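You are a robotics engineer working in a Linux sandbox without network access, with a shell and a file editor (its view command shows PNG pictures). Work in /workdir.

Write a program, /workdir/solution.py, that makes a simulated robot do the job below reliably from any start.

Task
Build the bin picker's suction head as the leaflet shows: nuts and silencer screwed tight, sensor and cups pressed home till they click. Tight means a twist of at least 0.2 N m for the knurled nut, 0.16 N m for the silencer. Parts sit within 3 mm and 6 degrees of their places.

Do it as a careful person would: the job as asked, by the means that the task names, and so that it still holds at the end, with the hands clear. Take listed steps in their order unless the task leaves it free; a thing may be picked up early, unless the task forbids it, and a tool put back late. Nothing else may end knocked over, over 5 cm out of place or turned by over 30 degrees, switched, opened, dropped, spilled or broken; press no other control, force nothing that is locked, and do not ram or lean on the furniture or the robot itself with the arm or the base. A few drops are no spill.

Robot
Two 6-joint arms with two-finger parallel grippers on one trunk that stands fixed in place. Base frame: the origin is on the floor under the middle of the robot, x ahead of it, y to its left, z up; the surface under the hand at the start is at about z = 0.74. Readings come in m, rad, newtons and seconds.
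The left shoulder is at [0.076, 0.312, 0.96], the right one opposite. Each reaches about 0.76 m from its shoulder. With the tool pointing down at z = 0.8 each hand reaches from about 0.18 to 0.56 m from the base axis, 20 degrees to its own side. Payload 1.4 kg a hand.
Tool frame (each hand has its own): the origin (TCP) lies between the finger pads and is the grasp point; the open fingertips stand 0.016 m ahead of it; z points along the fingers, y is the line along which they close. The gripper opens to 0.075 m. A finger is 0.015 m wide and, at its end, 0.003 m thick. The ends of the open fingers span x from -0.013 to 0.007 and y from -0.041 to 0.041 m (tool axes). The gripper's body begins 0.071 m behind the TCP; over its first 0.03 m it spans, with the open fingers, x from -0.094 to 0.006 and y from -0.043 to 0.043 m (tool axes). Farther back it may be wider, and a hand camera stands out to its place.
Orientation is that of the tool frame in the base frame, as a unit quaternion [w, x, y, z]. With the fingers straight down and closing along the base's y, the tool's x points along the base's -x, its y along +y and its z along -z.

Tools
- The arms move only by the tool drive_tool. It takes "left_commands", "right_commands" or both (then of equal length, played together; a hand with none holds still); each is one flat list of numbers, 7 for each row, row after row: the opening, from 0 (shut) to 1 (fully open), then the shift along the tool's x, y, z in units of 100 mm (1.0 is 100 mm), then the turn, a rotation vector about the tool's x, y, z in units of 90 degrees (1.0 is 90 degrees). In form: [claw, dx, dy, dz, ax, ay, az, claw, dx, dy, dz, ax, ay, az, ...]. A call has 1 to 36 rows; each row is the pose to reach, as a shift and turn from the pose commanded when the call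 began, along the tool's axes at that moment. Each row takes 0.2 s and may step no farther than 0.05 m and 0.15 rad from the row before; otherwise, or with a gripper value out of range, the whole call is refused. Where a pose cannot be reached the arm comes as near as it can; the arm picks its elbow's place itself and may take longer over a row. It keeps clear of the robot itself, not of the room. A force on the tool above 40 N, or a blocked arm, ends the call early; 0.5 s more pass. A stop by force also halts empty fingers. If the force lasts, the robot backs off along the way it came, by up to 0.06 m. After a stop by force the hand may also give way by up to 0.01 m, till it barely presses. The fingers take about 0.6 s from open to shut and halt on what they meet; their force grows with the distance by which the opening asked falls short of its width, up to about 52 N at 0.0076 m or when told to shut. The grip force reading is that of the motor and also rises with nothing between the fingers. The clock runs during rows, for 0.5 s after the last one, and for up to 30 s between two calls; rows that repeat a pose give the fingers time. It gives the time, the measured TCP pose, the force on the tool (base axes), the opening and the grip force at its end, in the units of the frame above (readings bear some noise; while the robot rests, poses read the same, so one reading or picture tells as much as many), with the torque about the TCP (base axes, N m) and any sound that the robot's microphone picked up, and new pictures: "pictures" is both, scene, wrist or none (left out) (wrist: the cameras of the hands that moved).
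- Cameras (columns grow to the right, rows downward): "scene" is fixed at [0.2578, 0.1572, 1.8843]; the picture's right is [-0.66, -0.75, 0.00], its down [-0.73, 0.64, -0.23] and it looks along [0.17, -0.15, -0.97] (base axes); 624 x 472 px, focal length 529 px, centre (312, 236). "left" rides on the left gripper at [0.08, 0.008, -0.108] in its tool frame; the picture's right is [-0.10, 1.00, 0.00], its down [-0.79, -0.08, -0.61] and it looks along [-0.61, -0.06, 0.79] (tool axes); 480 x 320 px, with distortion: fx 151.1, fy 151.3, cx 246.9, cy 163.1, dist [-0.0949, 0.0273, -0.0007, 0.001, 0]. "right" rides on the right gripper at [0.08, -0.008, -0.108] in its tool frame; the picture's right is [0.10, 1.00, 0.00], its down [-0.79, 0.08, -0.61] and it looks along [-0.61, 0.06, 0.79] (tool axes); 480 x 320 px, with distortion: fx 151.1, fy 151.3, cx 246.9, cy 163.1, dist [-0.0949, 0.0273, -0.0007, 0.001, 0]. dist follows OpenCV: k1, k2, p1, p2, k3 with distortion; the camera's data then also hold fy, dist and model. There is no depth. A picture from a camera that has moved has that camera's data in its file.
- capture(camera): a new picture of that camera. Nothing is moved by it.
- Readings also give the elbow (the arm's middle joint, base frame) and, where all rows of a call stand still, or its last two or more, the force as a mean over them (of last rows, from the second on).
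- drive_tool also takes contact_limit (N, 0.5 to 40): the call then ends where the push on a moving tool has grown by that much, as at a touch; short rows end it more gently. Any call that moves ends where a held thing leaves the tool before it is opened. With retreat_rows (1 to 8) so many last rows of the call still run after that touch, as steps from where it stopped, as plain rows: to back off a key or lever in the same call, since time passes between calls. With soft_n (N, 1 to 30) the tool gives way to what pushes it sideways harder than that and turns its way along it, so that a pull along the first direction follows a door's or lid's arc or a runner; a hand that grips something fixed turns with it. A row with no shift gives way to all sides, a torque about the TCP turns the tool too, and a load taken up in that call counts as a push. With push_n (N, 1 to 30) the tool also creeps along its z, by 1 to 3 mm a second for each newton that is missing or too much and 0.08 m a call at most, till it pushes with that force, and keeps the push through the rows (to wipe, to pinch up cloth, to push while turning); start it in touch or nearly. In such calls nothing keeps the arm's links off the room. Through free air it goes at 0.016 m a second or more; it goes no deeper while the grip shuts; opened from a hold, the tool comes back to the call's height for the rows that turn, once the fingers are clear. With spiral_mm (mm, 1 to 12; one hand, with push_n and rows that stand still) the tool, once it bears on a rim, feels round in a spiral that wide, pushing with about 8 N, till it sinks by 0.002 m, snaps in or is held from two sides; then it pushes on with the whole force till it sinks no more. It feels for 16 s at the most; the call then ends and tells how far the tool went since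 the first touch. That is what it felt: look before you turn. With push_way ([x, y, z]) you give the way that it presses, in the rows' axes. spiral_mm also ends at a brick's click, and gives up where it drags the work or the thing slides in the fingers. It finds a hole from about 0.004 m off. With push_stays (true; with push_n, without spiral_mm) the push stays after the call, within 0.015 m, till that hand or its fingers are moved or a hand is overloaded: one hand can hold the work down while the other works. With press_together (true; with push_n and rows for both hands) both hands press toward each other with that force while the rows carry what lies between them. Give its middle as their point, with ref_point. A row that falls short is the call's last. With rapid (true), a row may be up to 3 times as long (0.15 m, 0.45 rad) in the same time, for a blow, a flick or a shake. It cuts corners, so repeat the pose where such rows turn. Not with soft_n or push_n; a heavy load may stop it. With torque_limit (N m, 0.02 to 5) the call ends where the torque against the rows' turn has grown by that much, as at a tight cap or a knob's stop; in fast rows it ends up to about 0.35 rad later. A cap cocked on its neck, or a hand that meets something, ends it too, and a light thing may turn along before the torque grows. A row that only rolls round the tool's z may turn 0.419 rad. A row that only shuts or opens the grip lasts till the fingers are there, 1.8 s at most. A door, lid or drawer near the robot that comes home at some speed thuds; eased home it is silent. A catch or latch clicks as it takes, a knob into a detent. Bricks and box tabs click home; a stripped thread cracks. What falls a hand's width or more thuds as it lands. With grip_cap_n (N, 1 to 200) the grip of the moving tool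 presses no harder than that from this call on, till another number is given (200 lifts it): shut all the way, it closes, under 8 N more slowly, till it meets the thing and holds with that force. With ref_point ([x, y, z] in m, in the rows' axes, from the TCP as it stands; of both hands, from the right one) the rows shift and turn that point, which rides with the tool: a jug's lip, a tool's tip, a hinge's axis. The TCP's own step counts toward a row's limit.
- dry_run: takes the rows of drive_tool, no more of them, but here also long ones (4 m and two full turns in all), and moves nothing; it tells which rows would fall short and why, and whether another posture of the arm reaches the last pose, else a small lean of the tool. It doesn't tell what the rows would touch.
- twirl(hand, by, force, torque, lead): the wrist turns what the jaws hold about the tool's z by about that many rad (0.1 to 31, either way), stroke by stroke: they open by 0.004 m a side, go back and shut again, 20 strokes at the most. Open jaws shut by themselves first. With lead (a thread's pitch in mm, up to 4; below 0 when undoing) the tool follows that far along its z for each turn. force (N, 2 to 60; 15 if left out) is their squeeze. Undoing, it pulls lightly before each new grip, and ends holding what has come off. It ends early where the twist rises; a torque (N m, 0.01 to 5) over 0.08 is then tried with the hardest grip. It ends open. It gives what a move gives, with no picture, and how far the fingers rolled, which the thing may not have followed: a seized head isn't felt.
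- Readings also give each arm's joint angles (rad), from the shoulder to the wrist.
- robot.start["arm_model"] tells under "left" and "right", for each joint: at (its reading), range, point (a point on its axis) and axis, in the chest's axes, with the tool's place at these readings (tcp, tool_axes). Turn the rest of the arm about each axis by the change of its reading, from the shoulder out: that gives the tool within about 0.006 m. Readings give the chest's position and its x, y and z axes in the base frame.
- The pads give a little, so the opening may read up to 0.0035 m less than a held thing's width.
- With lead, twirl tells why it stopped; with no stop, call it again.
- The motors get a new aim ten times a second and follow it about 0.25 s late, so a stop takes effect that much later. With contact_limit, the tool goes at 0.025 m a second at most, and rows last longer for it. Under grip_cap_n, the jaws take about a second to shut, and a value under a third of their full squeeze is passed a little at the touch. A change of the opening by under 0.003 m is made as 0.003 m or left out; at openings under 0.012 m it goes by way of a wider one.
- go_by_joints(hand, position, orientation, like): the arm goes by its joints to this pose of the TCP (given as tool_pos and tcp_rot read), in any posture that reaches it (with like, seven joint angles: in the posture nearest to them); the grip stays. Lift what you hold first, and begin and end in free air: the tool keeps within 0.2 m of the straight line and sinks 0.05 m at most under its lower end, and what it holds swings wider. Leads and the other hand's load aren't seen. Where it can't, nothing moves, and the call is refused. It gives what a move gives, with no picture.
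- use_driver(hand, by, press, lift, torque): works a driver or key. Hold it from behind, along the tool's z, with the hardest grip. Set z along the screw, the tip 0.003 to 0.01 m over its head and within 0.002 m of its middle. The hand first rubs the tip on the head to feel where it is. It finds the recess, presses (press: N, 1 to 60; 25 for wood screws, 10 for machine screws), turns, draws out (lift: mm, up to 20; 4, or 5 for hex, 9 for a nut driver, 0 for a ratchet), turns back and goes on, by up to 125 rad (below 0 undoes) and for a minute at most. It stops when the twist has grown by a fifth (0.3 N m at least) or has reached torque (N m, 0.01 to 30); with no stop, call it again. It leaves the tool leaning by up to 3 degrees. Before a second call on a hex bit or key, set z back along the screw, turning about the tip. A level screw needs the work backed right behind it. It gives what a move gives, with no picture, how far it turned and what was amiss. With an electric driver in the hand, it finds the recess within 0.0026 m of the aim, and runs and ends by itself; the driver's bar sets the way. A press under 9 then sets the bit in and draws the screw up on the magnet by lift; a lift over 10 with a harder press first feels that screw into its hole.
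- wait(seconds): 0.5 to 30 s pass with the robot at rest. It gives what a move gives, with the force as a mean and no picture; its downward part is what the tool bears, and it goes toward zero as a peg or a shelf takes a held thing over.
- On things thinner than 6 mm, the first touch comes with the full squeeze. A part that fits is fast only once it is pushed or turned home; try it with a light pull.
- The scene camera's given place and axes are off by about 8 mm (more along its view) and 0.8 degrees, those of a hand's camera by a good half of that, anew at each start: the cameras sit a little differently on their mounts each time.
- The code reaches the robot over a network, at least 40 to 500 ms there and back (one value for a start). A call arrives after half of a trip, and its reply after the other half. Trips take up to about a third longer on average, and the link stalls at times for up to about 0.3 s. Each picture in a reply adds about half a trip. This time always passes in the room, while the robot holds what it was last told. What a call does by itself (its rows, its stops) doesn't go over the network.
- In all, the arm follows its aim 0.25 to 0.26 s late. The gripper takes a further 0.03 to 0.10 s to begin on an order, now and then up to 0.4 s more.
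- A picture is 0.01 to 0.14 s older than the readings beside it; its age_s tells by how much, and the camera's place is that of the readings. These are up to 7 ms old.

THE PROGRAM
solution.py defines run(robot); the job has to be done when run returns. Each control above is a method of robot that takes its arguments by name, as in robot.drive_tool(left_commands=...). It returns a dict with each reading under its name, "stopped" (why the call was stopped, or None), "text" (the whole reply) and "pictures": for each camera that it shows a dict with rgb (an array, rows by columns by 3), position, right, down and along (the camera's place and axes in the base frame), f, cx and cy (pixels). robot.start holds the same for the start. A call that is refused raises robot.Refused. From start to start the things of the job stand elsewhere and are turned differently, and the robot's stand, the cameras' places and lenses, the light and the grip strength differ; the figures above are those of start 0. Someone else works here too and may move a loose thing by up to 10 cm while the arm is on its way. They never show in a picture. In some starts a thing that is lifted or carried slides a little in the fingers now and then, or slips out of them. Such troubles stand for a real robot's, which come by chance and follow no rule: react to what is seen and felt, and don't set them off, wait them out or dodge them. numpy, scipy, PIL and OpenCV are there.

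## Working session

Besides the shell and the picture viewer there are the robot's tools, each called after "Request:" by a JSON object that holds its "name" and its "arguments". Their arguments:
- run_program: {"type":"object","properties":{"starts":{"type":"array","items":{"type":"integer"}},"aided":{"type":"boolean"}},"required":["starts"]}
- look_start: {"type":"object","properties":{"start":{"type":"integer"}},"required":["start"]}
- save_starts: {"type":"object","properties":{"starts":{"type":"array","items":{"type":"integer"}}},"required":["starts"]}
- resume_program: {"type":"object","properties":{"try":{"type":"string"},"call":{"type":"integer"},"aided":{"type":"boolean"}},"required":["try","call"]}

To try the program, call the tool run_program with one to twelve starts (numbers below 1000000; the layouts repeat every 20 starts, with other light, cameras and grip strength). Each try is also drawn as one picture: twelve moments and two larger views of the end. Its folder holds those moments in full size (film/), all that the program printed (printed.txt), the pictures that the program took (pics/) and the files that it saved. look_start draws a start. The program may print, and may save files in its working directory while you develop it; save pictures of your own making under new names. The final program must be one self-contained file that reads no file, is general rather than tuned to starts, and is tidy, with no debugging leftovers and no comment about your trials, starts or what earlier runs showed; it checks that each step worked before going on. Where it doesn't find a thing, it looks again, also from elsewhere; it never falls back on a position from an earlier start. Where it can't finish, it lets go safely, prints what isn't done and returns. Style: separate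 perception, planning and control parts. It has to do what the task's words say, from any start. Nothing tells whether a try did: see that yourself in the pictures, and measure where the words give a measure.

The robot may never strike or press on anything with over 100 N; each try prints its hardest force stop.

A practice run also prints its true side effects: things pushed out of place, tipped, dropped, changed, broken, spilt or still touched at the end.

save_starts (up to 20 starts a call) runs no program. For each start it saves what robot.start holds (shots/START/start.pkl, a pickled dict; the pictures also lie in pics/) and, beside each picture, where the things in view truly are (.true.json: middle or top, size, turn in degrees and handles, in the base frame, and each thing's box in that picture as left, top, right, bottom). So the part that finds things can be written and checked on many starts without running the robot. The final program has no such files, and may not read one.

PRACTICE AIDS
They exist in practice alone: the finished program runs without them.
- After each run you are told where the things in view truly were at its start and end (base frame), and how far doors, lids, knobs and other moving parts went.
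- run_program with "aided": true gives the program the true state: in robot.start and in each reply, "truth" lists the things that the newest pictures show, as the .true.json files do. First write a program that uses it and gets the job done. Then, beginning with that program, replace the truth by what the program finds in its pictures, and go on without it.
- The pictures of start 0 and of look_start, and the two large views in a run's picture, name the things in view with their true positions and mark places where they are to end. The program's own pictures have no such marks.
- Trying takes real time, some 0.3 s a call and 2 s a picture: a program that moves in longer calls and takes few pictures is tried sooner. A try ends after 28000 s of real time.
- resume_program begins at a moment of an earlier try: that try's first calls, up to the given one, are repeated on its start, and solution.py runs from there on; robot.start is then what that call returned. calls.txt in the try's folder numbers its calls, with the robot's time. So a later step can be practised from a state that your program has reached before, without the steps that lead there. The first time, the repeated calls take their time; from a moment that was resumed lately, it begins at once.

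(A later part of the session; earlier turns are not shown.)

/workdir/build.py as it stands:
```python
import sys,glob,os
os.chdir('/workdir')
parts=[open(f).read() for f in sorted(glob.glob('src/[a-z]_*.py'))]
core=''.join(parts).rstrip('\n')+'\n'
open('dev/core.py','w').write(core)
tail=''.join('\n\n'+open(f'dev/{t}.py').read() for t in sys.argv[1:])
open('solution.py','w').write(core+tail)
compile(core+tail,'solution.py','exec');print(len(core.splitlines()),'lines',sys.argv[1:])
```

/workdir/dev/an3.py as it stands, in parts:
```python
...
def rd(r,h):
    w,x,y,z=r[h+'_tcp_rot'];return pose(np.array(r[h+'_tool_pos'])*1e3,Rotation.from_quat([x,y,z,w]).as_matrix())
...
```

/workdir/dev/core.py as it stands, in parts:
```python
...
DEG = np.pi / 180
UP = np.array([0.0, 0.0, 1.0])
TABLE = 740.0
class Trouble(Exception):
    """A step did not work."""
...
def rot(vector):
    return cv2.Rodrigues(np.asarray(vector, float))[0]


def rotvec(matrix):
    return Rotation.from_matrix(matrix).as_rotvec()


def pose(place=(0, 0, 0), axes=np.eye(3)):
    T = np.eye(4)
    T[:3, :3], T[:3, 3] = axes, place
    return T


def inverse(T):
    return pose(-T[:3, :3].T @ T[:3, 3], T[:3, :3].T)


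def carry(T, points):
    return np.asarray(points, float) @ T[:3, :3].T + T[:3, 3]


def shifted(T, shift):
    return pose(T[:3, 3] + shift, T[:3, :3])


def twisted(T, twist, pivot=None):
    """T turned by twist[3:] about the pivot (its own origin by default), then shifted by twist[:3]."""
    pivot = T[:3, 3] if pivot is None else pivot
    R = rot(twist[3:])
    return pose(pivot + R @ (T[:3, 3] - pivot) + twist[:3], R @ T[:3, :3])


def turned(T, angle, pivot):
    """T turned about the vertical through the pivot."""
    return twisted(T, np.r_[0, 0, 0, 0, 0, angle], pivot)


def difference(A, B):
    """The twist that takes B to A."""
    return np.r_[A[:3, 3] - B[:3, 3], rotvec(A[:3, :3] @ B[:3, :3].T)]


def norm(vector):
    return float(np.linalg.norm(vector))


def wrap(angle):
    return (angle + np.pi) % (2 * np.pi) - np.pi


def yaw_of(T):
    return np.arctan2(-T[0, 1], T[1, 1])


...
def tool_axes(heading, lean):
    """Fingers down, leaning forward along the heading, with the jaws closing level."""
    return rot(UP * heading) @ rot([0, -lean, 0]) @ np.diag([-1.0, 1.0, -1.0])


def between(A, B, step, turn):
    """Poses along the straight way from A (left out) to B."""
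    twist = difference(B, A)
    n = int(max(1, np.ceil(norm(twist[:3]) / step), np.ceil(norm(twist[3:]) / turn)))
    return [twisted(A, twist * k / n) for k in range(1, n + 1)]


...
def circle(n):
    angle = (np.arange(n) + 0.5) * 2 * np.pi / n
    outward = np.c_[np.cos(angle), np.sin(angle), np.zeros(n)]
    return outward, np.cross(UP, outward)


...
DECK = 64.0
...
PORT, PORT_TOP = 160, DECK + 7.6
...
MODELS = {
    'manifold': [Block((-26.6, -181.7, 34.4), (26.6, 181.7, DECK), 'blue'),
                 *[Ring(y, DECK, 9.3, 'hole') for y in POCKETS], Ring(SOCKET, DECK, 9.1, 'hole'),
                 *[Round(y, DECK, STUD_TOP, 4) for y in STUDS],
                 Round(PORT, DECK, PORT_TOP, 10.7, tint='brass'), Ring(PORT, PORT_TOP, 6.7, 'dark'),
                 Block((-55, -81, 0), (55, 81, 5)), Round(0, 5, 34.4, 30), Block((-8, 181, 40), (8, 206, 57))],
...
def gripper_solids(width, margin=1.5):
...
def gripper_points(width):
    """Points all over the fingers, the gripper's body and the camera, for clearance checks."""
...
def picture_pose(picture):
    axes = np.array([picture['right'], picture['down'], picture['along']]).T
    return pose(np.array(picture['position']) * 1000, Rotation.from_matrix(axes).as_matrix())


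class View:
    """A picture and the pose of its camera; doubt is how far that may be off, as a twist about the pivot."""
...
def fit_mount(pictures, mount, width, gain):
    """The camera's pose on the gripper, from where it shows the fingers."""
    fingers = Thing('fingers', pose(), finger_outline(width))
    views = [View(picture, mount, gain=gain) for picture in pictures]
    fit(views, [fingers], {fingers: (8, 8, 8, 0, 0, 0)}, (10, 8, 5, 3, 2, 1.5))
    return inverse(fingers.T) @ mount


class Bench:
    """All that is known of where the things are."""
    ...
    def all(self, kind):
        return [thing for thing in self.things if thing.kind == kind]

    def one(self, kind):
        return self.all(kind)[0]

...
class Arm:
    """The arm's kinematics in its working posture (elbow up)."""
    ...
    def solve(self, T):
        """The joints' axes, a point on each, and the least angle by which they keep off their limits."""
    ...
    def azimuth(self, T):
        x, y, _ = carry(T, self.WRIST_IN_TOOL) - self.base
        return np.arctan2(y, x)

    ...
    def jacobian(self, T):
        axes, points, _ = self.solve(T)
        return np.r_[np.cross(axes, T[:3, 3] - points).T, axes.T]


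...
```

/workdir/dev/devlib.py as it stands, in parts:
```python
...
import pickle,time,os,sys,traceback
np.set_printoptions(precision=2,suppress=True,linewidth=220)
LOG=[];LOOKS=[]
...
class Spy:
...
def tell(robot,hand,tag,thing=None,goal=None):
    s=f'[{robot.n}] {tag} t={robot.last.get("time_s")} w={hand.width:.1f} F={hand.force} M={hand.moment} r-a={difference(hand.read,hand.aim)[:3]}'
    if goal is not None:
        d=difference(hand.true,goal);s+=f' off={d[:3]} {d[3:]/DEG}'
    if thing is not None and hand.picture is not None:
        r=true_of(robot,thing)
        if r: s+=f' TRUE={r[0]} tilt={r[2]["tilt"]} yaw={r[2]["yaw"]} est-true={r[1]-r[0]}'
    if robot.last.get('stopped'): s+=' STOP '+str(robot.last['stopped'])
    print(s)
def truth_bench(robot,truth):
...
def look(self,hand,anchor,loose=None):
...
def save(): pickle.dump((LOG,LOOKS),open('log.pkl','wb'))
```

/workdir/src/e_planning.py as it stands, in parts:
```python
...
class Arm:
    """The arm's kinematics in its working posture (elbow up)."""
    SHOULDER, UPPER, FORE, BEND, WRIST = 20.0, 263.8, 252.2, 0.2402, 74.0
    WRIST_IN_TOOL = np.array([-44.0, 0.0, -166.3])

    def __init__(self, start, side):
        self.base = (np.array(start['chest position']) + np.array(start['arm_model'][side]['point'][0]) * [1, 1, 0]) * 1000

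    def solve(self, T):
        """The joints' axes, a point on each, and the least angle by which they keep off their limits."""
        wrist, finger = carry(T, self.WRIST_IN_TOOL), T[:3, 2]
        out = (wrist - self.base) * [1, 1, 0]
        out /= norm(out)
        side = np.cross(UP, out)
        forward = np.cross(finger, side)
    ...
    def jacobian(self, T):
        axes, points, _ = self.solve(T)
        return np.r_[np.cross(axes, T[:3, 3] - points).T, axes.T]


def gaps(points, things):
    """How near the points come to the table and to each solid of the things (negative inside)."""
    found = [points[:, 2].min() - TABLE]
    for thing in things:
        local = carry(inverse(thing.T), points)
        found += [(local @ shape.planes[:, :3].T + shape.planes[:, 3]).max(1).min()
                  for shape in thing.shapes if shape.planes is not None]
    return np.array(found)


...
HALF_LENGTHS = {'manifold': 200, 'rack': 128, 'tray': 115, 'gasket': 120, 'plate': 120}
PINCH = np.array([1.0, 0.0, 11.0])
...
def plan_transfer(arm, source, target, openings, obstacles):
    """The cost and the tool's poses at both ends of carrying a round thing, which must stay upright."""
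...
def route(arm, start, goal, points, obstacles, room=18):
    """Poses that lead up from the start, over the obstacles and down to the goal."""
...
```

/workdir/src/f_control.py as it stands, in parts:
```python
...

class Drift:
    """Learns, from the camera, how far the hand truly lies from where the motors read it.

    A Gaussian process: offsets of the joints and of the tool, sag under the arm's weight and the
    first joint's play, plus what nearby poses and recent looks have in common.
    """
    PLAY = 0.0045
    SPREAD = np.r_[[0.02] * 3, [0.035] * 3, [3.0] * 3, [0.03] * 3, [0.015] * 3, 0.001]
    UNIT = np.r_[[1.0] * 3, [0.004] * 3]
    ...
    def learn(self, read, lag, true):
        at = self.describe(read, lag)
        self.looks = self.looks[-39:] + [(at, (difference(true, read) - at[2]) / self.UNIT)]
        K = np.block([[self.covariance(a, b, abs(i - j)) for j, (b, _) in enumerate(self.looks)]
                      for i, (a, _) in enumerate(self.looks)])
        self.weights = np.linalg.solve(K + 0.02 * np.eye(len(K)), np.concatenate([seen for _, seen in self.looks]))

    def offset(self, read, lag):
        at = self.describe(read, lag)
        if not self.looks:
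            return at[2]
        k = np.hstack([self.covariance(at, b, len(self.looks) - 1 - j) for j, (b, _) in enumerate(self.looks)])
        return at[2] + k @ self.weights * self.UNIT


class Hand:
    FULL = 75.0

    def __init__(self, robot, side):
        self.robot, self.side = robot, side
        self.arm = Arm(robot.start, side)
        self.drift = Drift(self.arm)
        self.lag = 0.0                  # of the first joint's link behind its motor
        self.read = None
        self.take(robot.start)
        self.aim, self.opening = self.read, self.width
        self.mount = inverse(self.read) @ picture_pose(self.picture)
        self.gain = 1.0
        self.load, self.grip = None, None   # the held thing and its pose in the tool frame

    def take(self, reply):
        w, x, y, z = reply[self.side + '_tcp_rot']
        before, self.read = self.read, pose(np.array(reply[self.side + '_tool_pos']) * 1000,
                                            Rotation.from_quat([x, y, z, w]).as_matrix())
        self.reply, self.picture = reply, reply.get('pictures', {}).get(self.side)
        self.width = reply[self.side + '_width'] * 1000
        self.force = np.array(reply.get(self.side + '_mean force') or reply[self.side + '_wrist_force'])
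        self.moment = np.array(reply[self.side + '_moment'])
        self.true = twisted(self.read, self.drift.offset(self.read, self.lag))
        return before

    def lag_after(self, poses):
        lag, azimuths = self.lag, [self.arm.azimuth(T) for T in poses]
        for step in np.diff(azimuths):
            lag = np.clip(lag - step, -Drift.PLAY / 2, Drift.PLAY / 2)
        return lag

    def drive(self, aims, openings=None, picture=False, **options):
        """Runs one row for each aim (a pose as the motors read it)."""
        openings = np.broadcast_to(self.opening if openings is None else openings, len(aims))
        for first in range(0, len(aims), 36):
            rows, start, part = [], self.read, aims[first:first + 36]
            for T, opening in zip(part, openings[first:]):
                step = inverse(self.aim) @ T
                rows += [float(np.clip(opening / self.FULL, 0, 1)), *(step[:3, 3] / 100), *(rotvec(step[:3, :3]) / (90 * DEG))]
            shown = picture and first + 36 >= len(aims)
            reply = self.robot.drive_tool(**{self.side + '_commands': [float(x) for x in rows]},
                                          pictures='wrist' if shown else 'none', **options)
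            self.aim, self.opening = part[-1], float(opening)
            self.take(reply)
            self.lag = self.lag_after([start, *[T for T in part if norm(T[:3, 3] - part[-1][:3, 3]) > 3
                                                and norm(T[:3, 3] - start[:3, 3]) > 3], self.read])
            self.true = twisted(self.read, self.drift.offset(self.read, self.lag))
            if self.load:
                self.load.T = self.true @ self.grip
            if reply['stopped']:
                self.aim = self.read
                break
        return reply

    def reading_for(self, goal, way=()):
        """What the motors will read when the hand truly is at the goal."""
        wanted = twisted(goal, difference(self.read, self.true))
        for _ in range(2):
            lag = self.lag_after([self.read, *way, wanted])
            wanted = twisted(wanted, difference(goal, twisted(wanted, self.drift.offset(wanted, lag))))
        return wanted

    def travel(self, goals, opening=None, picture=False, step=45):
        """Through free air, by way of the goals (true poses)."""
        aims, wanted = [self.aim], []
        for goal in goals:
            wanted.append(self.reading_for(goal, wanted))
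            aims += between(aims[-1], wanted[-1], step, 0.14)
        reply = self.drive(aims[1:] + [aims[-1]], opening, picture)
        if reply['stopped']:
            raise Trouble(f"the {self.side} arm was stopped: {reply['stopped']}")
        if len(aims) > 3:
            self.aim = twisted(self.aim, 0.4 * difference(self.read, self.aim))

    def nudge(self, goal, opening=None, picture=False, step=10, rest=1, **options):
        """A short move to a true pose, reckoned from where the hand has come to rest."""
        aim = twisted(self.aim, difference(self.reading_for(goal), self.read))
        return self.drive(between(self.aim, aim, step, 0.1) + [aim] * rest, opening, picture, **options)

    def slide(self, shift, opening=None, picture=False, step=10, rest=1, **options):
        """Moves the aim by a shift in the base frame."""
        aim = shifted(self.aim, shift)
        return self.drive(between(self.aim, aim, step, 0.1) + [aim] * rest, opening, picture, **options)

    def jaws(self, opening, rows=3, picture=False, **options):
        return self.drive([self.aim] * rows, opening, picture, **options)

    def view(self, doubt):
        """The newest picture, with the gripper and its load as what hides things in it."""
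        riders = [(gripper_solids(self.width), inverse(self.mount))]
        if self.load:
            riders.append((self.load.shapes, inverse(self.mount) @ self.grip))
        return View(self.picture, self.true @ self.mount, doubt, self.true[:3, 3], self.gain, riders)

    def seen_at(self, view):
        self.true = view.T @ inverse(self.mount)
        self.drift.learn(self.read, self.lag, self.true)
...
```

```bash
cd /workdir/dev; python3 - <<'E'
from an3 import *
L=pickle.load(open('../runs/004_start15/log.pkl','rb'))
h='right';A=Arm(L[0][2],h)
for i in list(range(63,74))+list(range(77,91)):
    r=L[i][2];c=L[i][3][h];aim=pose(c[0]*1e3,c[1]);T=rd(r,h);J=A.jacobian(T);J2=A.jacobian(twisted(T,difference(aim,T)/2))
    e=np.linalg.solve(J2,difference(aim,T));F=np.r_[r.get(h+'_mean force',r[h+'_wrist_force']),np.array(r[h+'_moment'])*1e3]
    print(i,'e',e*1e3,'tau',-J.T@F/1e3,'F',F[:3],F[3:]/1e3,np.array(r[h+'_joint angles']))
LOG,_=pickle.load(open('../runs/005_start10/log.pkl','rb'))
for i in range(55,80):
    r=LOG[i][2];T=rd(r,h);J=A.jacobian(T);F=np.r_[r.get(h+'_mean force',r[h+'_wrist_force']),np.array(r[h+'_moment'])*1e3]
    print(i,T[:3,3],np.arccos(-T[2,2])/DEG,'tau',-J.T@F/1e3,'F',F[:3],F[3:]/1e3,np.array(r[h+'_joint angles']))
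E
```

```text
63 e [  2.67   4.13   4.87  -2.60  -0.83   4.11] tau [ -0.01   0.73   0.68   0.27  -0.03  -0.06] F [  0.54   0.47   1.50] [  0.02   0.03  -0.05] [  0.51   0.55   0.00   1.92   0.15   1.52  -0.09]
64 e [ -0.66   5.75   0.54   1.91   3.64  -0.03] tau [ -0.03   0.81   0.36   0.05   0.00  -0.02] F [ -0.50  -0.13   2.22] [ -0.03   0.01  -0.03] [  0.52   0.63   0.00   1.95   0.03   1.52  -0.09]
65 e [ -1.53  11.54  -1.99  -1.32   4.09  -0.78] tau [  0.07   1.23   0.09  -0.21   0.05   0.03] F [ -1.99  -1.37   4.02] [ -0.03  -0.03   0.01] [  0.52   0.64   0.00   1.95   0.02   1.52  -0.08]
66 e [  0.42  23.16   2.02 -18.69   0.31   2.16] tau [  0.06   1.85   0.30  -0.23   0.02  -0.01] F [ -2.47  -1.57   5.87] [ -0.04   0.03  -0.01] [  0.52   0.64   0.00   1.95   0.02   1.52  -0.09]
67 e [ -0.59  34.92   3.94 -32.33   0.82   1.29] tau [ -0.01   2.73   0.03  -0.62  -0.03  -0.01] F [ -5.00  -2.89   9.36] [ -0.05   0.05   0.01] [  0.52   0.65   0.00   1.95   0.02   1.52  -0.08]
68 e [ -1.32  46.98   7.40 -49.90   0.27   2.45] tau [ -0.02   3.22  -0.32  -1.02  -0.03  -0.03] F [ -6.85  -3.93  11.82] [ -0.11   0.15   0.00] [  0.52   0.65   0.00   1.95   0.02   1.52  -0.08]
69 e [ -0.88  60.52   7.67 -63.73   0.05   2.83] tau [ -0.02   4.56   0.37  -0.85  -0.05  -0.02] F [ -7.25  -4.17  15.26] [ -0.11   0.16   0.01] [  0.52   0.65   0.00   1.95   0.02   1.52  -0.08]
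70 e [ -0.11  71.45  11.66 -80.85  -0.08   1.01] tau [ -0.03   5.25  -0.11  -1.38  -0.01  -0.03] F [ -9.93  -5.63  18.54] [ -0.21   0.20  -0.01] [  0.52   0.65   0.00   1.95   0.02   1.52  -0.08]
71 e [  0.45  84.88  11.58 -94.22  -0.36   1.50] tau [ -0.09   6.63   0.81  -1.07   0.00  -0.02] F [ -9.74  -5.35  21.76] [ -0.27   0.20  -0.02] [  0.52   0.65   0.00   1.95   0.02   1.52  -0.08]
72 e [ -0.58  99.04  10.62 -107.38   0.16   0.60] tau [  0.03   7.50   0.89  -1.25  -0.01  -0.05] F [-10.89  -6.31  24.77] [ -0.27   0.30  -0.03] [  0.52   0.65   0.00   1.94   0.02   1.52  -0.08]
73 e [ -1.68  -4.35   7.71  -6.69  -0.57  -0.54] tau [  0.05  -0.76  -0.43  -0.09   0.04   0.05] F [  0.33  -0.01  -1.92] [ -0.02  -0.01   0.03] [  0.52   0.56   0.00   1.91   0.15   1.52  -0.08]
77 e [ -3.10   9.95  13.01 -12.76  -3.45  -2.73] tau [ -0.07   0.21  -0.44  -0.52  -0.04   0.00] F [ -1.82  -0.49   1.67] [  0.02   0.01   0.03] [  0.36   0.52   0.00   1.89   0.72   1.57  -0.25]
78 e [ -3.62  11.91   7.87  -7.68  -1.34  -3.24] tau [ -0.04   0.16  -0.44  -0.48   0.00   0.03] F [ -1.52  -0.54   1.66] [  0.00   0.03   0.05] [  0.36   0.60   0.00   1.93   0.60   1.57  -0.25]
79 e [ -2.32   3.65  11.46  -7.01  -1.56  -3.85] tau [ -0.08   0.35   0.10  -0.13  -0.06  -0.00] F [ -0.22   0.15   1.41] [  0.02   0.05   0.01] [  0.36   0.62   0.00   1.93   0.58   1.57  -0.25]
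80 e [ -2.52  11.67   6.89  -6.48  -1.34  -4.05] tau [ -0.09   0.30   0.17  -0.00  -0.05   0.00] F [ -0.02   0.26   0.89] [  0.02  -0.01   0.01] [  0.36   0.63   0.00   1.94   0.56   1.57  -0.25]
81 e [ -2.10   7.99   9.72  -9.61  -1.57  -3.62] tau [ -0.15   0.71   0.21  -0.17  -0.06  -0.05] F [ -0.61   0.35   2.56] [  0.01  -0.04  -0.02] [  0.36   0.65   0.00   1.94   0.55   1.57  -0.25]
82 e [ -1.37  22.42   8.64 -20.97  -1.46  -2.89] tau [  0.01   1.72   0.96  -0.07   0.04   0.01] F [  0.39   0.10   5.31] [  0.04  -0.04   0.00] [  0.36   0.65   0.00   1.94   0.55   1.57  -0.25]
83 e [ -1.69  34.26  11.44 -35.61  -1.46  -3.22] tau [ -0.08   2.09   0.30  -0.85   0.02  -0.03] F [ -2.07  -0.46   8.43] [  0.02   0.01   0.01] [  0.36   0.65   0.00   1.94   0.55   1.57  -0.25]
84 e [ -2.05  47.18  12.23 -49.33  -1.46  -3.57] tau [ -0.07   2.77   0.52  -1.01  -0.02  -0.03] F [ -2.37  -0.61  10.91] [  0.09   0.02   0.01] [  0.36   0.65   0.00   1.94   0.54   1.57  -0.25]
85 e [ -2.32  55.12  21.11 -72.13  -1.78  -3.84] tau [  0.02   3.58   0.65  -1.34   0.12  -0.00] F [ -2.93  -1.14  14.12] [  0.03   0.01   0.03] [  0.36   0.66   0.00   1.93   0.55   1.57  -0.25]
86 e [ -2.32  66.38  23.91 -88.29   0.11  -3.83] tau [ -0.28   4.38   1.03  -1.44  -0.01  -0.04] F [ -3.20  -0.26  16.73] [  0.05   0.01   0.03] [  0.36   0.66   0.00   1.93   0.55   1.57  -0.25]
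87 e [ -1.25  78.09  26.69 -104.67  -2.00  -2.77] tau [ -0.17   5.18   1.40  -1.56   0.05  -0.07] F [ -3.07  -0.44  19.43] [  0.04   0.02  -0.01] [  0.36   0.66   0.00   1.92   0.56   1.57  -0.25]
88 e [ -2.38  89.33  28.95 -120.27  -0.11  -3.90] tau [ -0.18   5.99   1.69  -1.74   0.09  -0.03] F [ -3.22  -0.58  22.29] [  0.05   0.03   0.03] [  0.36   0.67   0.00   1.92   0.56   1.57  -0.25]
89 e [ -2.85 101.59  31.03 -136.62  -0.22  -4.36] tau [ -0.17   6.70   1.98  -1.89   0.09  -0.01] F [ -3.23  -0.68  24.75] [  0.08   0.06   0.05] [  0.36   0.67   0.00   1.92   0.56   1.57  -0.25]
90 e [  0.33  -2.15  -8.77  12.92   0.10  -1.18] tau [ -0.12  -0.49  -0.20   0.15  -0.09   0.01] F [  0.09   0.38  -1.84] [  0.02  -0.01   0.02] [  0.36   0.53   0.00   1.91   0.69   1.57  -0.25]
55 [565.40 -10.90 840.30] 27.428267341865528 tau [ -0.40   1.92   3.42   3.31  -0.08  -0.09] F [ 12.10   7.80   0.50] [ -0.07   0.06  -0.04] [  0.52   1.13   0.00   0.68   0.85   1.59   0.06]
56 [564.20 -11.40 836.20] 27.4485990231982 tau [  0.06   0.14   0.31   0.30   0.02   0.01] F [  1.30   0.60   0.00] [ -0.02   0.03   0.01] [  0.52   1.12   0.00   0.72   0.83   1.59   0.06]
57 [568.80  -4.60 829.80] 40.097033475139234 tau [  0.07   4.43   3.16   1.34   0.04   0.03] F [  1.25   0.52   7.16] [  0.08  -0.17   0.03] [  0.53   0.91   0.00   1.23   0.31   1.61   0.07]
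58 [567.70  -8.00 832.40] 27.674628214250852 tau [  0.17   4.31   2.02   0.01   0.09   0.01] F [ -2.80  -1.90   8.00] [  0.07  -0.21  -0.02] [  0.52   1.15   0.00   0.68   0.83   1.59   0.06]
59 [559.00 -14.20 832.50] 25.65353119418366 tau [  0.60   1.25  -0.67  -1.61   0.15   0.07] F [ -7.10  -5.30   3.90] [  0.13  -0.17   0.02] [  0.52   1.13   0.00   0.70   0.87   1.59   0.07]
60 [560.40 -16.50 832.70] 25.492980681985163 tau [ -0.13   1.91   1.49   0.80  -0.11  -0.07] F [  1.60   1.20   2.70] [  0.15  -0.10  -0.02] [  0.52   1.13   0.00   0.69   0.87   1.59   0.06]
61 [560.70 -17.30 832.90] 25.837123680776767 tau [ -0.37   2.06   1.76   1.06  -0.12  -0.08] F [  2.30   2.10   2.70] [  0.10  -0.14  -0.03] [  0.52   1.12   0.00   0.72   0.85   1.59   0.06]
62 [553.80 -21.60 836.00] 23.993046007284367 tau [  0.01   3.40   4.07   3.23  -0.06   0.02] F [ 10.80   5.90   3.20] [  0.12  -0.08   0.08] [  0.52   1.12   0.00   0.70   0.90   1.60   0.05]
63 [552.90 -23.50 835.00] 23.622873382354875 tau [ -0.35   1.48   0.86   0.23  -0.13  -0.03] F [ -0.50   0.40   2.50] [  0.10  -0.11   0.01] [  0.52   1.12   0.00   0.70   0.91   1.60   0.05]
64 [551.30 -21.00 833.60] 26.67928173478087 tau [  0.01   4.47   2.71   0.66   0.01  -0.04] F [  0.42   0.28   8.10] [  0.02   0.02  -0.03] [  0.52   1.03   0.00   0.90   0.75   1.61   0.07]
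65 [553.80 -21.20 834.40] 23.96165401651524 tau [ -0.10   2.65   0.91  -0.49   0.03  -0.03] F [ -3.20  -1.50   5.60] [ -0.02  -0.04  -0.05] [  0.52   1.12   0.00   0.70   0.90   1.60   0.06]
66 [553.20 -19.20 834.50] 24.533189132018837 tau [  0.15   3.09   1.05  -0.58   0.14   0.04] F [ -3.40  -2.20   6.60] [ -0.09  -0.03  -0.02] [  0.52   1.11   0.00   0.73   0.88   1.60   0.06]
67 [556.80 -15.10 834.10] 25.924630120149182 tau [  0.50   1.03  -1.41  -2.43   0.22   0.09] F [ -9.60  -6.50   4.50] [ -0.06  -0.03  -0.01] [  0.52   1.10   0.00   0.75   0.84   1.59   0.07]
68 [555.30  -8.40 834.40] 26.597876546358215 tau [  0.33   1.23  -0.05  -0.83   0.16   0.07] F [ -3.30  -2.60   3.30] [ -0.10   0.03   0.00] [  0.53   1.10   0.00   0.76   0.82   1.59   0.07]
69 [557.00 -10.50 834.60] 26.68888419306551 tau [  0.02   1.47   0.45  -0.35   0.03  -0.00] F [ -1.70  -1.00   3.30] [ -0.08   0.09  -0.02] [  0.53   1.09   0.00   0.76   0.82   1.59   0.07]
70 [557.20 -10.60 834.60] 26.64083180833233 tau [ -0.49   0.50  -0.44  -0.87  -0.10  -0.02] F [ -4.00  -1.30   1.90] [ -0.06   0.01  -0.02] [  0.53   1.09   0.00   0.76   0.82   1.59   0.07]
71 [555.50  -7.30 829.40] 36.702787714940925 tau [  0.17   4.46   3.14   1.25   0.07   0.05] F [  1.35   0.38   7.45] [  0.05  -0.14   0.04] [  0.54   0.90   0.00   1.22   0.38   1.60   0.07]
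72 [559.60  -9.50 832.70] 27.54837821816563 tau [  0.04   2.31  -0.07  -1.37   0.08   0.01] F [ -7.40  -4.30   5.70] [  0.06  -0.22  -0.04] [  0.53   1.09   0.00   0.78   0.79   1.60   0.07]
73 [557.10 -13.30 832.90] 25.59615515319834 tau [  0.22   3.45   2.57   1.24   0.04  -0.02] F [  2.80   1.20   5.20] [  0.12  -0.15  -0.01] [  0.52   1.12   0.00   0.72   0.86   1.58   0.07]
74 [557.70 -13.90 834.10] 25.32680950101636 tau [ -0.51   4.35   4.74   3.53  -0.25  -0.15] F [ 11.20   7.50   4.70] [  0.13   0.01  -0.02] [  0.52   1.13   0.00   0.69   0.88   1.59   0.07]
75 [556.10 -15.80 833.80] 25.250723320662175 tau [ -0.70   0.49  -1.23  -1.86  -0.28  -0.06] F [ -8.70  -3.60   2.70] [  0.17  -0.11   0.01] [  0.52   1.11   0.00   0.72   0.87   1.59   0.06]
76 [556.20 -17.20 834.70] 24.982374406812962 tau [ -0.60   1.10   0.42  -0.10  -0.30  -0.09] F [ -1.90   0.10   2.10] [  0.19  -0.06   0.01] [  0.52   1.12   0.00   0.71   0.88   1.59   0.06]
77 [555.80 -17.50 834.20] 25.44107760922425 tau [ -0.26   3.33   2.55   1.21  -0.22  -0.13] F [  3.00   2.30   5.20] [  0.14   0.09  -0.03] [  0.52   1.10   0.00   0.75   0.85   1.59   0.06]
78 [548.60 -24.60 820.00] 22.918795166074315 tau [ -0.43   2.14   1.98   1.19  -0.14  -0.07] F [  3.39   2.84   2.82] [  0.02   0.01  -0.02] [  0.52   1.11   0.00   0.77   0.86   1.60   0.06]
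79 [543.80 -31.40 830.50] 19.672194190841584 tau [  0.12   0.06  -0.18  -0.32  -0.01   0.03] F [ -0.90  -0.80   0.50] [  0.02   0.07   0.03] [  0.51   1.16   0.00   0.63   1.01   1.61   0.05]
```

```bash
cd /workdir/dev; cat > an4.py <<'E'
from an3 import *
def joints(A,T):
    ax,pt,_=A.solve(T);out=np.cross(ax[1],UP)
    ang=lambda v:np.arctan2(v@out,v[2])
    a2=ang(pt[2]-pt[1]);a3=ang(pt[3]-pt[2]);a4=ang(ax[4])
    q5=np.arcsin(ax[5]@ax[1]);q6=np.arctan2(T[:3,1]@ax[4],-T[:3,0]@ax[4])
    return np.array([A.azimuth(T),a2,a3-a2,a4-a3,q5,q6])
def data(LOG,h,lo,hi):
    st=LOG[0][2];A=Arm(st,h);aim=rd(st,h);out=[];prev=aim
    for i,(name,kw,r,*_) in enumerate(LOG[1:hi],1):
        if h+'_commands' not in kw: continue
        rows=np.array(kw[h+'_commands']).reshape(-1,7);a0=aim
        path=[a0@pose(x[1:4]*100,rot(x[4:]*90*DEG)) for x in rows];aim=path[-1];T=rd(r,h)
        if i>=lo: out.append(dict(i=i,q0=joints(A,prev),path=np.array([joints(A,p) for p in [a0]+path]),q=joints(A,T),T=T,aim=aim,J=A.jacobian(T),F=rot(UP*A.azimuth(T))))
        prev=T
    return A,out
if __name__=='__main__':
  for run,lo,hi in(('006_start10',4,99),('006_start3',4,99),('004_start15',4,62)):
    LOG=pickle.load(open(f'../runs/{run}/log.pkl','rb'))
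    if isinstance(LOG,tuple): LOG=LOG[0]
    A,D=data(LOG,'right',lo,hi)
    D=[d for d in D if np.abs(d['path'][-1]-d['path'][0]).max()>1e-5]
    T=D[0]['T'];print(np.array([ (joints(A,twisted(T,A.jacobian(T)[:,j]*1e-3))-joints(A,T))[j]*1e3 for j in range(6)]))
    S=np.array([np.sign((joints(A,twisted(T,A.jacobian(T)[:,j]*1e-3))-joints(A,T))[j]) for j in range(6)])
    def pred(d,f,b):
        q=d['q0'].copy()
        for c in d['path']: q=np.clip(q,c+b-f,c+b+f)
        return q
    f=np.zeros(6);b=np.zeros(6)
    for j in range(6):
        best=min((np.mean([(pred(d,ff*1e-3,bb*1e-3)[j]-d['q'][j])**2 for d in D]),ff,bb) for ff in np.arange(0,20,1.) for bb in np.arange(-8,8,1.))
        f[j],b[j]=best[1]*1e-3,best[2]*1e-3;print(j,np.sqrt(best[0])*1e3,best[1:],np.std([d['path'][-1][j]-d['q'][j] for d in D])*1e3)
    e=np.array([np.r_[d['F'].T@(d['J']@(S*(d['q']-pred(d,f,b))))[:3]] for d in D]);print(run,'model',e.std(0))
    e0=np.array([d['F'].T@difference(d['T'],d['aim'])[:3] for d in D]);print('absolute',e0.std(0))
    e1=np.array([d['F'].T@(d['J']@(S*(d['q']-d['q0']-d['path'][-1]+d['path'][0])))[:3] for d in D]);print('relative',e1.std(0))
    if run=='006_start3':
        for d in D[-24:]: print((d['path'][-1]-D[-24]['path'][0])*1e3,(d['q']-D[-24]['path'][0])*1e3)
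E
python3 an4.py
```

```text
[  1.00   1.00   1.00   1.00   1.00   1.00]
0 1.1431197210627266 (np.float64(2.0), np.float64(0.0)) 1.97649981571416
1 3.0475334161117584 (np.float64(6.0), np.float64(3.0)) 4.803017881835644
2 5.956115433540851 (np.float64(6.0), np.float64(-5.0)) 6.994912298555099
3 4.447499034449751 (np.float64(4.0), np.float64(5.0)) 5.268809887841371
4 1.0376135073268018 (np.float64(4.0), np.float64(-1.0)) 3.4909359402595026
5 0.9380504204746171 (np.float64(2.0), np.float64(-3.0)) 1.2423508614752563
006_start10 model [  0.45   0.66   1.64]
absolute [  0.46   0.77   2.37]
relative [  0.67   1.19   3.33]
[  1.00   1.00   1.00   1.00   1.00   1.00]
0 0.8672650330346221 (np.float64(3.0), np.float64(0.0)) 2.1034425239125514
1 3.839803762452968 (np.float64(11.0), np.float64(4.0)) 5.57227784967608
2 8.737384526096378 (np.float64(6.0), np.float64(1.0)) 9.38885254847972
3 4.897700721207421 (np.float64(5.0), np.float64(0.0)) 5.846084198140342
4 1.0011306397550257 (np.float64(3.0), np.float64(4.0)) 2.7599529366534012
5 1.0054075074196553 (np.float64(2.0), np.float64(-1.0)) 1.8009626195007085
006_start3 model [  0.89   0.47   1.59]
absolute [  0.99   0.93   2.35]
relative [  1.08   1.13   3.70]
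[  0.00   0.13   3.72  -3.85   0.00   0.00] [  2.08   4.44   2.19  -3.80   0.77   1.08]
[ -0.00   0.29   7.40  -7.68   0.00  -0.00] [  2.30   5.97  -3.59  -0.26   0.25   2.62]
[ -0.00   0.47  11.03 -11.50   0.00  -0.00] [  1.26   2.32  11.89 -11.93   1.37  -0.11]
[ -0.00   0.67  14.62 -15.29   0.00  -0.00] [  2.01   2.96   9.12  -9.80   0.96   0.52]
[ -0.00   0.90  18.17 -19.06   0.00  -0.00] [  1.37   3.77  10.33 -13.83   0.27   1.69]
[ -0.00   1.14  21.67 -22.82   0.00  -0.00] [  2.40   5.98   9.10 -12.95   0.20   2.70]
[ -0.00   1.41  25.14 -26.55   0.00  -0.00] [  2.24   4.93  23.93 -21.84  -0.18   0.95]
[ -0.00   1.71  28.56 -30.27   0.00  -0.00] [  1.92   3.51  29.03 -27.86   1.35   1.08]
[ -0.00   2.02  31.95 -33.97   0.00  -0.00] [  2.62   3.63  36.68 -33.28  -0.38   1.27]
[ -0.00   2.36  35.29 -37.65   0.00  -0.00] [  1.78   2.73  40.81 -38.86   1.43   0.97]
[ -0.00   2.72  38.60 -41.31   0.00  -0.00] [  1.78   2.73  40.81 -38.86   1.43   0.97]
[ -0.00   3.09  41.86 -44.96   0.00  -0.00] [  1.19   3.30  35.86 -36.88   1.40  -0.17]
[ -0.00   2.72  38.60 -41.31   0.00  -0.00] [  0.79   3.87  35.85 -37.04   0.93   1.84]
[ -0.00   2.36  35.29 -37.65   0.00  -0.00] [  1.63   3.58  29.29 -32.44   0.67   0.06]
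[ -0.00   2.02  31.95 -33.97   0.00  -0.00] [  1.12   3.98  27.75 -31.30   0.95  -0.37]
[ -0.00   1.71  28.56 -30.27   0.00  -0.00] [  0.67   3.17  18.69 -28.18   1.17   0.73]
[ -0.00   1.41  25.14 -26.55   0.00  -0.00] [  1.12   3.52  16.88 -24.73   1.97  -0.60]
[ -0.00   1.14  21.67 -22.82   0.00  -0.00] [  0.21   2.14  16.23 -20.44   2.26   1.12]
[ -0.00   0.90  18.17 -19.06   0.00  -0.00] [  0.56   1.31  16.99 -20.36   2.07   1.42]
[ -0.00   0.67  14.62 -15.29   0.00  -0.00] [  0.56   1.31  16.99 -20.36   2.07   1.42]
[ -0.00   0.47  11.03 -11.50   0.00  -0.00] [  0.82   2.55   9.17 -11.78   2.97  -0.07]
[ -0.00   0.29   7.40  -7.68   0.00  -0.00] [  1.07   3.35   8.39  -9.46   1.47  -0.27]
[  0.00   0.13   3.72  -3.85   0.00   0.00] [  0.44   3.56   6.12  -5.54   2.30  -0.66]
[  0.00   0.00   0.00   0.00   0.00   0.00] [  0.44   4.34   4.47  -4.13   2.15  -0.16]
[  1.00   1.00   1.00   1.00   1.00   1.00]
0 1.1141918023489013 (np.float64(2.0), np.float64(0.0)) 1.5581866210263935
1 2.2513481571047844 (np.float64(10.0), np.float64(-1.0)) 5.802758802959465
2 6.237343698607342 (np.float64(10.0), np.float64(6.0)) 9.182610985542208
3 4.676840376351898 (np.float64(8.0), np.float64(-6.0)) 6.115921102693007
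4 1.6551357103134037 (np.float64(10.0), np.float64(0.0)) 2.56900728543715
5 1.1925074674377774 (np.float64(4.0), np.float64(-1.0)) 2.031001696750614
004_start15 model [  0.75   0.67   1.40]
absolute [  0.92   0.76   2.47]
relative [  0.79   0.62   1.68]
```

```bash
cd /workdir/src
python3 - <<'E'
s=open('e_planning.py').read()
s=s.replace('''    WRIST_IN_TOOL = np.array([-44.0, 0.0, -166.3])
''','''    WRIST_IN_TOOL = np.array([-44.0, 0.0, -166.3])
    STIFFNESS = np.array([75, 72, 70, 13, 10, 10]) * 1000.0     # N mm per rad
    FRICTION = np.array([2.2, 8, 6, 5, 3.5, 2]) / 1000          # rad by which each joint trails its aim
''')
s=s.replace('''        return np.r_[np.cross(axes, T[:3, 3] - points).T, axes.T]
''','''        return np.r_[np.cross(axes, T[:3, 3] - points).T, axes.T]

    def aim_for(self, T, before, force, point):
        """The aim that brings the soft joints from before to T and makes them exert the force at the point."""
        axes, points, _ = self.solve(T)
        motion = np.linalg.lstsq(self.jacobian(T), difference(T, before), rcond=None)[0]
        angles = (self.FRICTION * np.tanh(motion / self.FRICTION)
                  + (np.cross(point - points, force) * axes).sum(1) / self.STIFFNESS)
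        for axis, pivot, angle in zip(axes[::-1], points[::-1], angles[::-1]):
            T = twisted(T, np.r_[0, 0, 0, axis * angle], pivot)
        return T
''')
s+='''def hand_points(opening, load=None, grip=None):
    """Points on the hand and on the underside of its load, in the tool frame."""
    points = gripper_points(opening)
    if load is None:
        return points
    half = HALF_LENGTHS.get(load.kind)
    foot = ([(x, y, 0) for x in (-28, 0, 28) for y in np.linspace(-half, half, 17)] if half
            else np.r_[circle(8)[0] * 15, [(0, 0, 0)]])
    return np.r_[points, carry(grip, foot)]


'''
open('e_planning.py','w').write(s)
s=open('f_control.py').read()
a=s.index('class Hand:')
s=s[:a]+'''class Hand:
    FULL = 75.0

    def __init__(self, robot, side):
        self.robot, self.side = robot, side
        self.arm = Arm(robot.start, side)
        self.drift = Drift(self.arm)
        self.lag = 0.0                      # of the first joint's link behind its motor
        self.load, self.grip = None, None   # the held thing and its pose in the tool frame
        self.weight = 0.0
        self.take(robot.start)
        self.aim, self.opening = self.read, self.width
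        self.aim_checks = 0
        self.mount = inverse(self.read) @ picture_pose(self.picture)
        self.gain = 1.0

    def take(self, reply, way=None):
        w, x, y, z = reply[self.side + '_tcp_rot']
        self.read = pose(np.array(reply[self.side + '_tool_pos']) * 1000, Rotation.from_quat([x, y, z, w]).as_matrix())
        if way is not None:
            self.lag = self.lag_after([*way, self.read])
        self.reply, self.picture = reply, reply.get('pictures', {}).get(self.side)
        self.width = reply[self.side + '_width'] * 1000
        self.force = np.array(reply.get(self.side + '_mean force', reply[self.side + '_wrist_force']))
        self.moment = np.array(reply[self.side + '_moment'])
        self.put(twisted(self.read, self.drift.offset(self.read, self.lag)))

    def put(self, true):
        self.true = true
        if self.load:
            self.load.T = true @ self.grip

    def lag_after(self, readings):
        lag = self.lag
        for step in np.diff([self.arm.azimuth(T) for T in readings]):
            lag = np.clip(lag - step, -Drift.PLAY / 2, Drift.PLAY / 2)
        return lag

    def reading_for(self, goal, way=()):
        """What the motors will read when the hand truly is at the goal."""
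        wanted = twisted(goal, difference(self.read, self.true))
        for _ in range(2):
            lag = self.lag_after([self.read, *way, wanted])
            wanted = twisted(wanted, difference(goal, twisted(wanted, self.drift.offset(wanted, lag))))
        return wanted

    def follow(self, legs, picture=False, **options):
        """Runs the legs in one go. Returns the reply and the reading that the last leg should end with."""
        aims, openings, way = [self.aim], [self.opening], [self.read]
        for leg in legs:
            wanted = way[-1] if leg.goal is None else self.reading_for(leg.goal, way[1:])
            point = carry(wanted @ self.grip, (0, 0, 0)) if self.load else carry(wanted, PINCH)
            aim = aims[-1] if leg.goal is None and leg.force is None else self.arm.aim_for(
                wanted, way[-1], UP * self.weight + (0 if leg.force is None else np.array(leg.force)), point)
            rows = between(aims[-1], aim, leg.step, leg.turn) + [aim] * leg.rest
            aims, way = aims + rows, way + [wanted]
            openings += [openings[-1] if leg.opening is None else leg.opening] * len(rows)
        for first in range(1, len(aims), 36):
            rows, last = [], min(first + 36, len(aims))
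            for T, opening in zip(aims[first:last], openings[first:last]):
                step = inverse(self.aim) @ T
                rows += [np.clip(opening / self.FULL, 0, 1), *(step[:3, 3] / 100), *(rotvec(step[:3, :3]) / (90 * DEG))]
            reply = self.robot.drive_tool(**{self.side + '_commands': [float(x) for x in rows]},
                                          pictures='wrist' if picture and last == len(aims) else 'none', **options)
            self.aim, self.opening = aims[last - 1], openings[last - 1]
            self.take(reply, way[:-1])
            if reply['stopped']:
                self.aim, self.aim_checks = self.read, 0
                raise Trouble(f"the {self.side} arm was stopped: {reply['stopped']}")
        return way[-1]

    def travel(self, legs, picture=False):
        """Follows legs that end in free air, where the reading shows how well the aim is known."""
        wanted = self.follow(legs, picture)
        self.aim_checks += 1
        self.aim = twisted(self.aim, difference(self.read, wanted) * max(1 / (self.aim_checks + 0.3), 0.25))

    def view(self, doubt):
        """The newest picture, with the gripper and its load as what hides things in it."""
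        riders = [(gripper_solids(self.width), inverse(self.mount))]
        if self.load:
            riders.append((self.load.shapes, inverse(self.mount) @ self.grip))
        return View(self.picture, self.true @ self.mount, doubt, self.true[:3, 3], self.gain, riders)

    def seen_at(self, view):
        self.put(view.T @ inverse(self.mount))
        self.drift.learn(self.read, self.lag, self.true)


'''
s=s.replace('''class Drift:''','''class Leg:
    """A stretch of a move: to a true pose (None stays), pressing with a force, with the jaws at an opening."""

    def __init__(self, goal=None, force=None, opening=None, step=45, turn=0.14, rest=0):
        self.goal, self.force, self.opening = goal, force, opening
        self.step, self.turn, self.rest = step, turn, rest


class Drift:''')
s=s.replace('''"""Runs the legs in one go. Returns the reply and the reading that the last leg should end with."""''','''"""Runs the legs in one go. Returns the reading that the last leg should end with."""''')
open('f_control.py','w').write(s)
E
cat > g_job.py <<'E'
# ======================================================================================
# The job
# ======================================================================================

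class Part:
    """How a kind of thing is held: the pinch's height over its foot, its width there, the squeeze, its weight."""

    def __init__(self, pinch, width, squeeze, weight=0.0):
        self.pinch, self.width, self.squeeze, self.weight = pinch, width, squeeze, weight


PARTS = {'filter': Part(24, 18, 25), 'nozzle': Part(36, 13, 25, 0.3), 'sensor': Part(40, 18, 200, 0.3),
         'nut': Part(13, 28, 25, 0.2), 'silencer': Part(31, 32, 25, 0.2),
         'large cup': Part(32, 36, 25), 'small cup': Part(32, 27, 25),
         'gasket': Part(8, 19, 200, 0.5), 'plate': Part(28, 48, 200, 2.5)}


class Job:
    def __init__(self, robot):
        self.left, self.right = Hand(robot, 'left'), Hand(robot, 'right')
        self.bench = Bench()

    @property
    def manifold(self):
        return self.bench.one('manifold')

    def on_manifold(self, y, z):
        return self.manifold.T @ pose((0, y, z))

    def others(self, thing):
        return [other for other in self.bench.things if other is not thing]

    # ---- moving ----------------------------------------------------------------------

    def park(self, hand):
        side = np.sign(hand.arm.base[1])
        goal = pose((hand.arm.base[0] + 280, hand.arm.base[1] + side * 110, TABLE + 220), tool_axes(side * 10 * DEG, 15 * DEG))
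        if norm(difference(hand.true, goal)[:3]) > 40:
            self.go(hand, goal, picture=False)

    def go(self, hand, goal, opening=None, picture=True):
        """Up, over the things and down to the goal."""
        points = hand_points(opening or hand.opening, hand.load, hand.grip)
        start = shifted(hand.true, UP * 16) if hand.true[2, 3] < TABLE + 150 else hand.true
        way = route(hand.arm, start, goal, points, self.others(hand.load))
        legs = [Leg(start, step=8)] + [Leg(T, opening=opening) for T in way[:-1]] + [Leg(goal, opening=opening, step=20, rest=1)]
        hand.travel(legs, picture)

    def settle(self, hand, goal, anchor, loose=None, within=(1.2, 2.5), tries=3):
        """Moves to the goal (a function, as looks refine it) till the camera shows the hand there."""
        for _ in range(tries):
            hand.follow([Leg(goal(), step=6, rest=1)], picture=True)
            self.bench.look(hand, anchor, loose)
            off = difference(hand.true, goal())
            if norm(off[:2]) < within[0] and abs(off[2]) < within[1] and norm(off[3:]) < 1.2 * DEG:
                return True
        return False

    # ---- taking and leaving ----------------------------------------------------------

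    def pick(self, hand, thing, grasp, room=13):
        """Takes the thing; grasp is the tool's pose for where the thing is believed to be."""
        part, anchor = PARTS[thing.kind], thing.home or self.manifold
        long = thing.kind in HALF_LENGTHS
        loose = {} if thing.home else {thing: (5, 5, 0, 0, 0, 0.03 * long)}
        relative = inverse(thing.T) @ grasp
        self.go(hand, shifted(grasp, UP * 30), part.width + room)
        self.bench.look(hand, anchor, loose)
        self.settle(hand, lambda: thing.T @ relative, anchor, loose, (1.8, 2))
        hand.follow([Leg(opening=0, rest=3)], picture=True, grip_cap_n=part.squeeze)
        self.bench.look(hand, anchor, loose)
        if abs(hand.width - part.width + 1.5) > 4:
            raise Trouble(f'the jaws closed to {hand.width:.0f} mm on the {thing.kind}')
        grip = inverse(hand.true) @ thing.T
        pinch = carry(grip, (0, 0, part.pinch))
        grip = twisted(grip, np.r_[0, -pinch[1], 0, np.cross(grip[:3, 2], grip[:3, 2] * [1, 0, 1])], pinch)
        hand.load, hand.grip, hand.weight, thing.home = thing, grip, part.weight, None

    def holding_at(self, hand, foot, heading=None):
        """The tool's pose that puts the load's foot at a pose; a round load may be turned to the heading."""
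        T = foot @ inverse(hand.grip)
        return T if heading is None else turned(T, wrap(heading - yaw_of(T)), foot[:3, 3])

    def release(self, hand, room=9):
        thing, hand.weight = hand.load, 0.0
        opening = hand.width + room
        hand.follow([Leg(hand.true, rest=1), Leg(opening=opening, rest=2), Leg(shifted(hand.true, UP * 28), step=10, rest=1)], picture=True)
        hand.load = None
        return thing

    def enter(self, hand, mouth, heading, depth, push=3.0):
        """Brings the load's foot depth below the mouth (a pose) of its hole or pin."""
        def at(height):
            return self.holding_at(hand, shifted(mouth, UP * height), heading)

        def sunk():
            self.bench.look(hand, self.manifold)
            return mouth[2, 3] - hand.load.place[2]

        self.go(hand, at(20))
        self.bench.look(hand, self.manifold)
        for _ in range(6):
            self.settle(hand, lambda: at(7), self.manifold, within=(1.3, 4))
            hand.follow([Leg(at(-2), step=3), Leg(at(-depth), -UP * push, step=4, rest=1)], picture=True)
            if sunk() > depth - 1:
                return
            way = (at(0)[:3, 3] - hand.true[:3, 3]) * [1, 1, 0]
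            if norm(way) < 3:
                hand.follow([Leg(at(-depth), -UP * push + 1.2 * side, step=8) for side in circle(6)[0]]
                            + [Leg(at(-depth), -UP * push, rest=1)], picture=True)
                if sunk() > depth - 1:
                    return
            hand.follow([Leg(shifted(hand.true, UP * 16), step=6)])
        raise Trouble(f'the {hand.load.kind} does not go in')

    def transfer_plan(self, hand, thing, target):
        part = PARTS[thing.kind]
        return plan_transfer(hand.arm, thing.place + UP * part.pinch, target + UP * part.pinch,
                             (part.width + 13, part.width + 8), self.others(thing))

    # ---- the leaflet's steps ---------------------------------------------------------

    def seat_filter(self, hand, thing, y):
        mouth = self.on_manifold(y, DECK)
        _, grasp, place = self.transfer_plan(hand, thing, mouth[:3, 3] - UP * 8)
        self.pick(hand, thing, grasp)
        self.enter(hand, mouth, yaw_of(place), 5)
        self.release(hand)
        thing.T, thing.home = self.on_manifold(y, DECK - 16), self.manifold
        self.bench.look(hand, self.manifold)

    def set_down(self, hand, place, heading):
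        foot = pose(place)
        self.go(hand, self.holding_at(hand, shifted(foot, UP * 15), heading))
        self.bench.look(hand, self.manifold)
        hand.follow([Leg(self.holding_at(hand, shifted(foot, -UP * 2), heading), step=3, rest=1)])
        thing = self.release(hand, 20)
        thing.T = pose(np.r_[place[:2], TABLE])
        self.bench.look(hand, self.manifold, {thing: (4, 4, 0, 0, 0, 0)})


E
cat >> ../dev/devlib.py <<'E'
_follow=Hand.follow
def follow(self,legs,picture=False,**o):
    try: return _follow(self,legs,picture,**o)
    finally:
        self.goal=next((l.goal for l in legs[::-1] if l.goal is not None),None);self.who=sys._getframe(1).f_code.co_name
        if self.who=='travel': self.who=sys._getframe(2).f_code.co_name
        if not picture: tell(self.robot,self,self.who,None,self.goal)
        snd=[l for l in self.reply['text'].splitlines() if not l.startswith(('left_','right_','chest','time_s','right joints','left joints'))]
        if snd: print('      TEXT',snd)
Hand.follow=follow
_look2=Bench.look
def look2(self,hand,anchor,loose=None):
    global VERBOSE
    VERBOSE=False;pred=hand.true
    r=_look2(self,hand,anchor,loose)
    tell(hand.robot,hand,getattr(hand,'who','')+f' q={r[anchor]:.2f} sur={difference(hand.true,pred)[:3]} '+' '.join(f'{t.kind}:{r[t]:.2f}' for t in loose or {}),hand.load or next(iter(loose or {}),None),getattr(hand,'goal',None))
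    return r
Bench.look=look2
def checkpoint(job,name):
    r=job.left.robot
    for h in(job.left,job.right): h.robot=None
    pickle.dump((job,r.n),open(f'state_{name}.pkl','wb'))
    for h in(job.left,job.right): h.robot=r
    print(f'######## checkpoint {name} call {r.n}')
def restore(robot,path):
    import io
    class U(pickle.Unpickler):
        def find_class(s,m,n): return globals()[n] if n in('Job','Hand','Arm','Drift','Bench','Thing','Block','Round','Ring','Line','Hull') else super().find_class(m,n)
    job,robot.n=U(open(path,'rb')).load()
    for h in(job.left,job.right): h.robot=robot
    for t in job.bench.things: t.shapes=MODELS[t.kind]
    return job
def truth_job(robot,start):
    job=Job(robot);job.bench=b=truth_bench(robot,pickle.load(open(f'/workdir/dev/truth{start%20}.pkl','rb')))
    for h,s in((job.left,1),(job.right,-1)):
        pics=[h.picture];h.travel([Leg(pose((400,300*s,930),tool_axes(-10*DEG*s,15*DEG)),rest=1)],True);pics.append(h.picture)
        h.mount=fit_mount(pics,h.mount,h.width,1.0);b.look(h,b.one('tray' if s>0 else 'rack'))
        if s>0: job.park(h)
    return job
def start_no(): return int(os.getcwd().split('start')[-1].split('_')[0])
def run(robot):
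    robot=Spy(robot)
    try: exp(robot)
    except Exception: traceback.print_exc(file=sys.stdout)
    finally: save()
E
python3 - <<'E'
s=open('/workdir/dev/devlib.py').read()
s=s.replace('''s=f'[{robot.n}] {tag} t={robot.last.get("time_s")} w={hand.width:.1f} F={hand.force} M={hand.moment} r-a={difference(hand.read,hand.aim)[:3]}\'''','''s=f'[{robot.n}] {hand.side[0]} {tag} w={hand.width:.1f} F={hand.force} Mz={hand.moment[2]:.2f}\'''')
s=s.replace("np.set_printoptions(precision=2,suppress=True,linewidth=220)","np.set_printoptions(suppress=True,linewidth=220,formatter={'float':lambda x:f'{x:.1f}'})")
s=s.replace('''TRUE={r[0]} tilt={r[2]["tilt"]} yaw={r[2]["yaw"]} est-true={r[1]-r[0]}''','''TRUE={r[0].round().astype(int)} {r[2]["tilt"]}/{r[2]["yaw"]:.0f} e-t={r[1]-r[0]}''')
open('/workdir/dev/devlib.py','w').write(s)
E
cat > ../dev/x5.py <<'E'
def exp(robot):
    job=truth_job(robot,start_no());b=job.bench;L,R=job.left,job.right
    n=b.one('nozzle');spot=np.array([400.,-60,TABLE])
    _,grasp,place=job.transfer_plan(R,n,spot);job.pick(R,n,grasp);job.set_down(R,spot,yaw_of(place));job.park(R)
    mouth=job.on_manifold(PORT,PORT_TOP)
    _,grasp,place=job.transfer_plan(L,n,mouth[:3,3]-UP*10);job.pick(L,n,grasp);job.enter(L,mouth,yaw_of(place),6)
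    L.follow([Leg(job.holding_at(L,shifted(mouth,-UP*22),yaw_of(place)),step=4,rest=1)],True);b.look(L,job.manifold)
    job.release(L);n.T=shifted(mouth,-UP*30);n.home=job.manifold;b.look(L,job.manifold,{n:(0,0,5,0,0,0)});job.park(L)
    for f,y in zip(sorted(b.all('filter'),key=lambda t:-t.place[1]),(60,20,-20,-60)): job.seat_filter(R,f,y)
    checkpoint(job,'filters')
E
cd ..; python3 build.py devlib x5
```

```text
941 lines ['devlib', 'x5']
```

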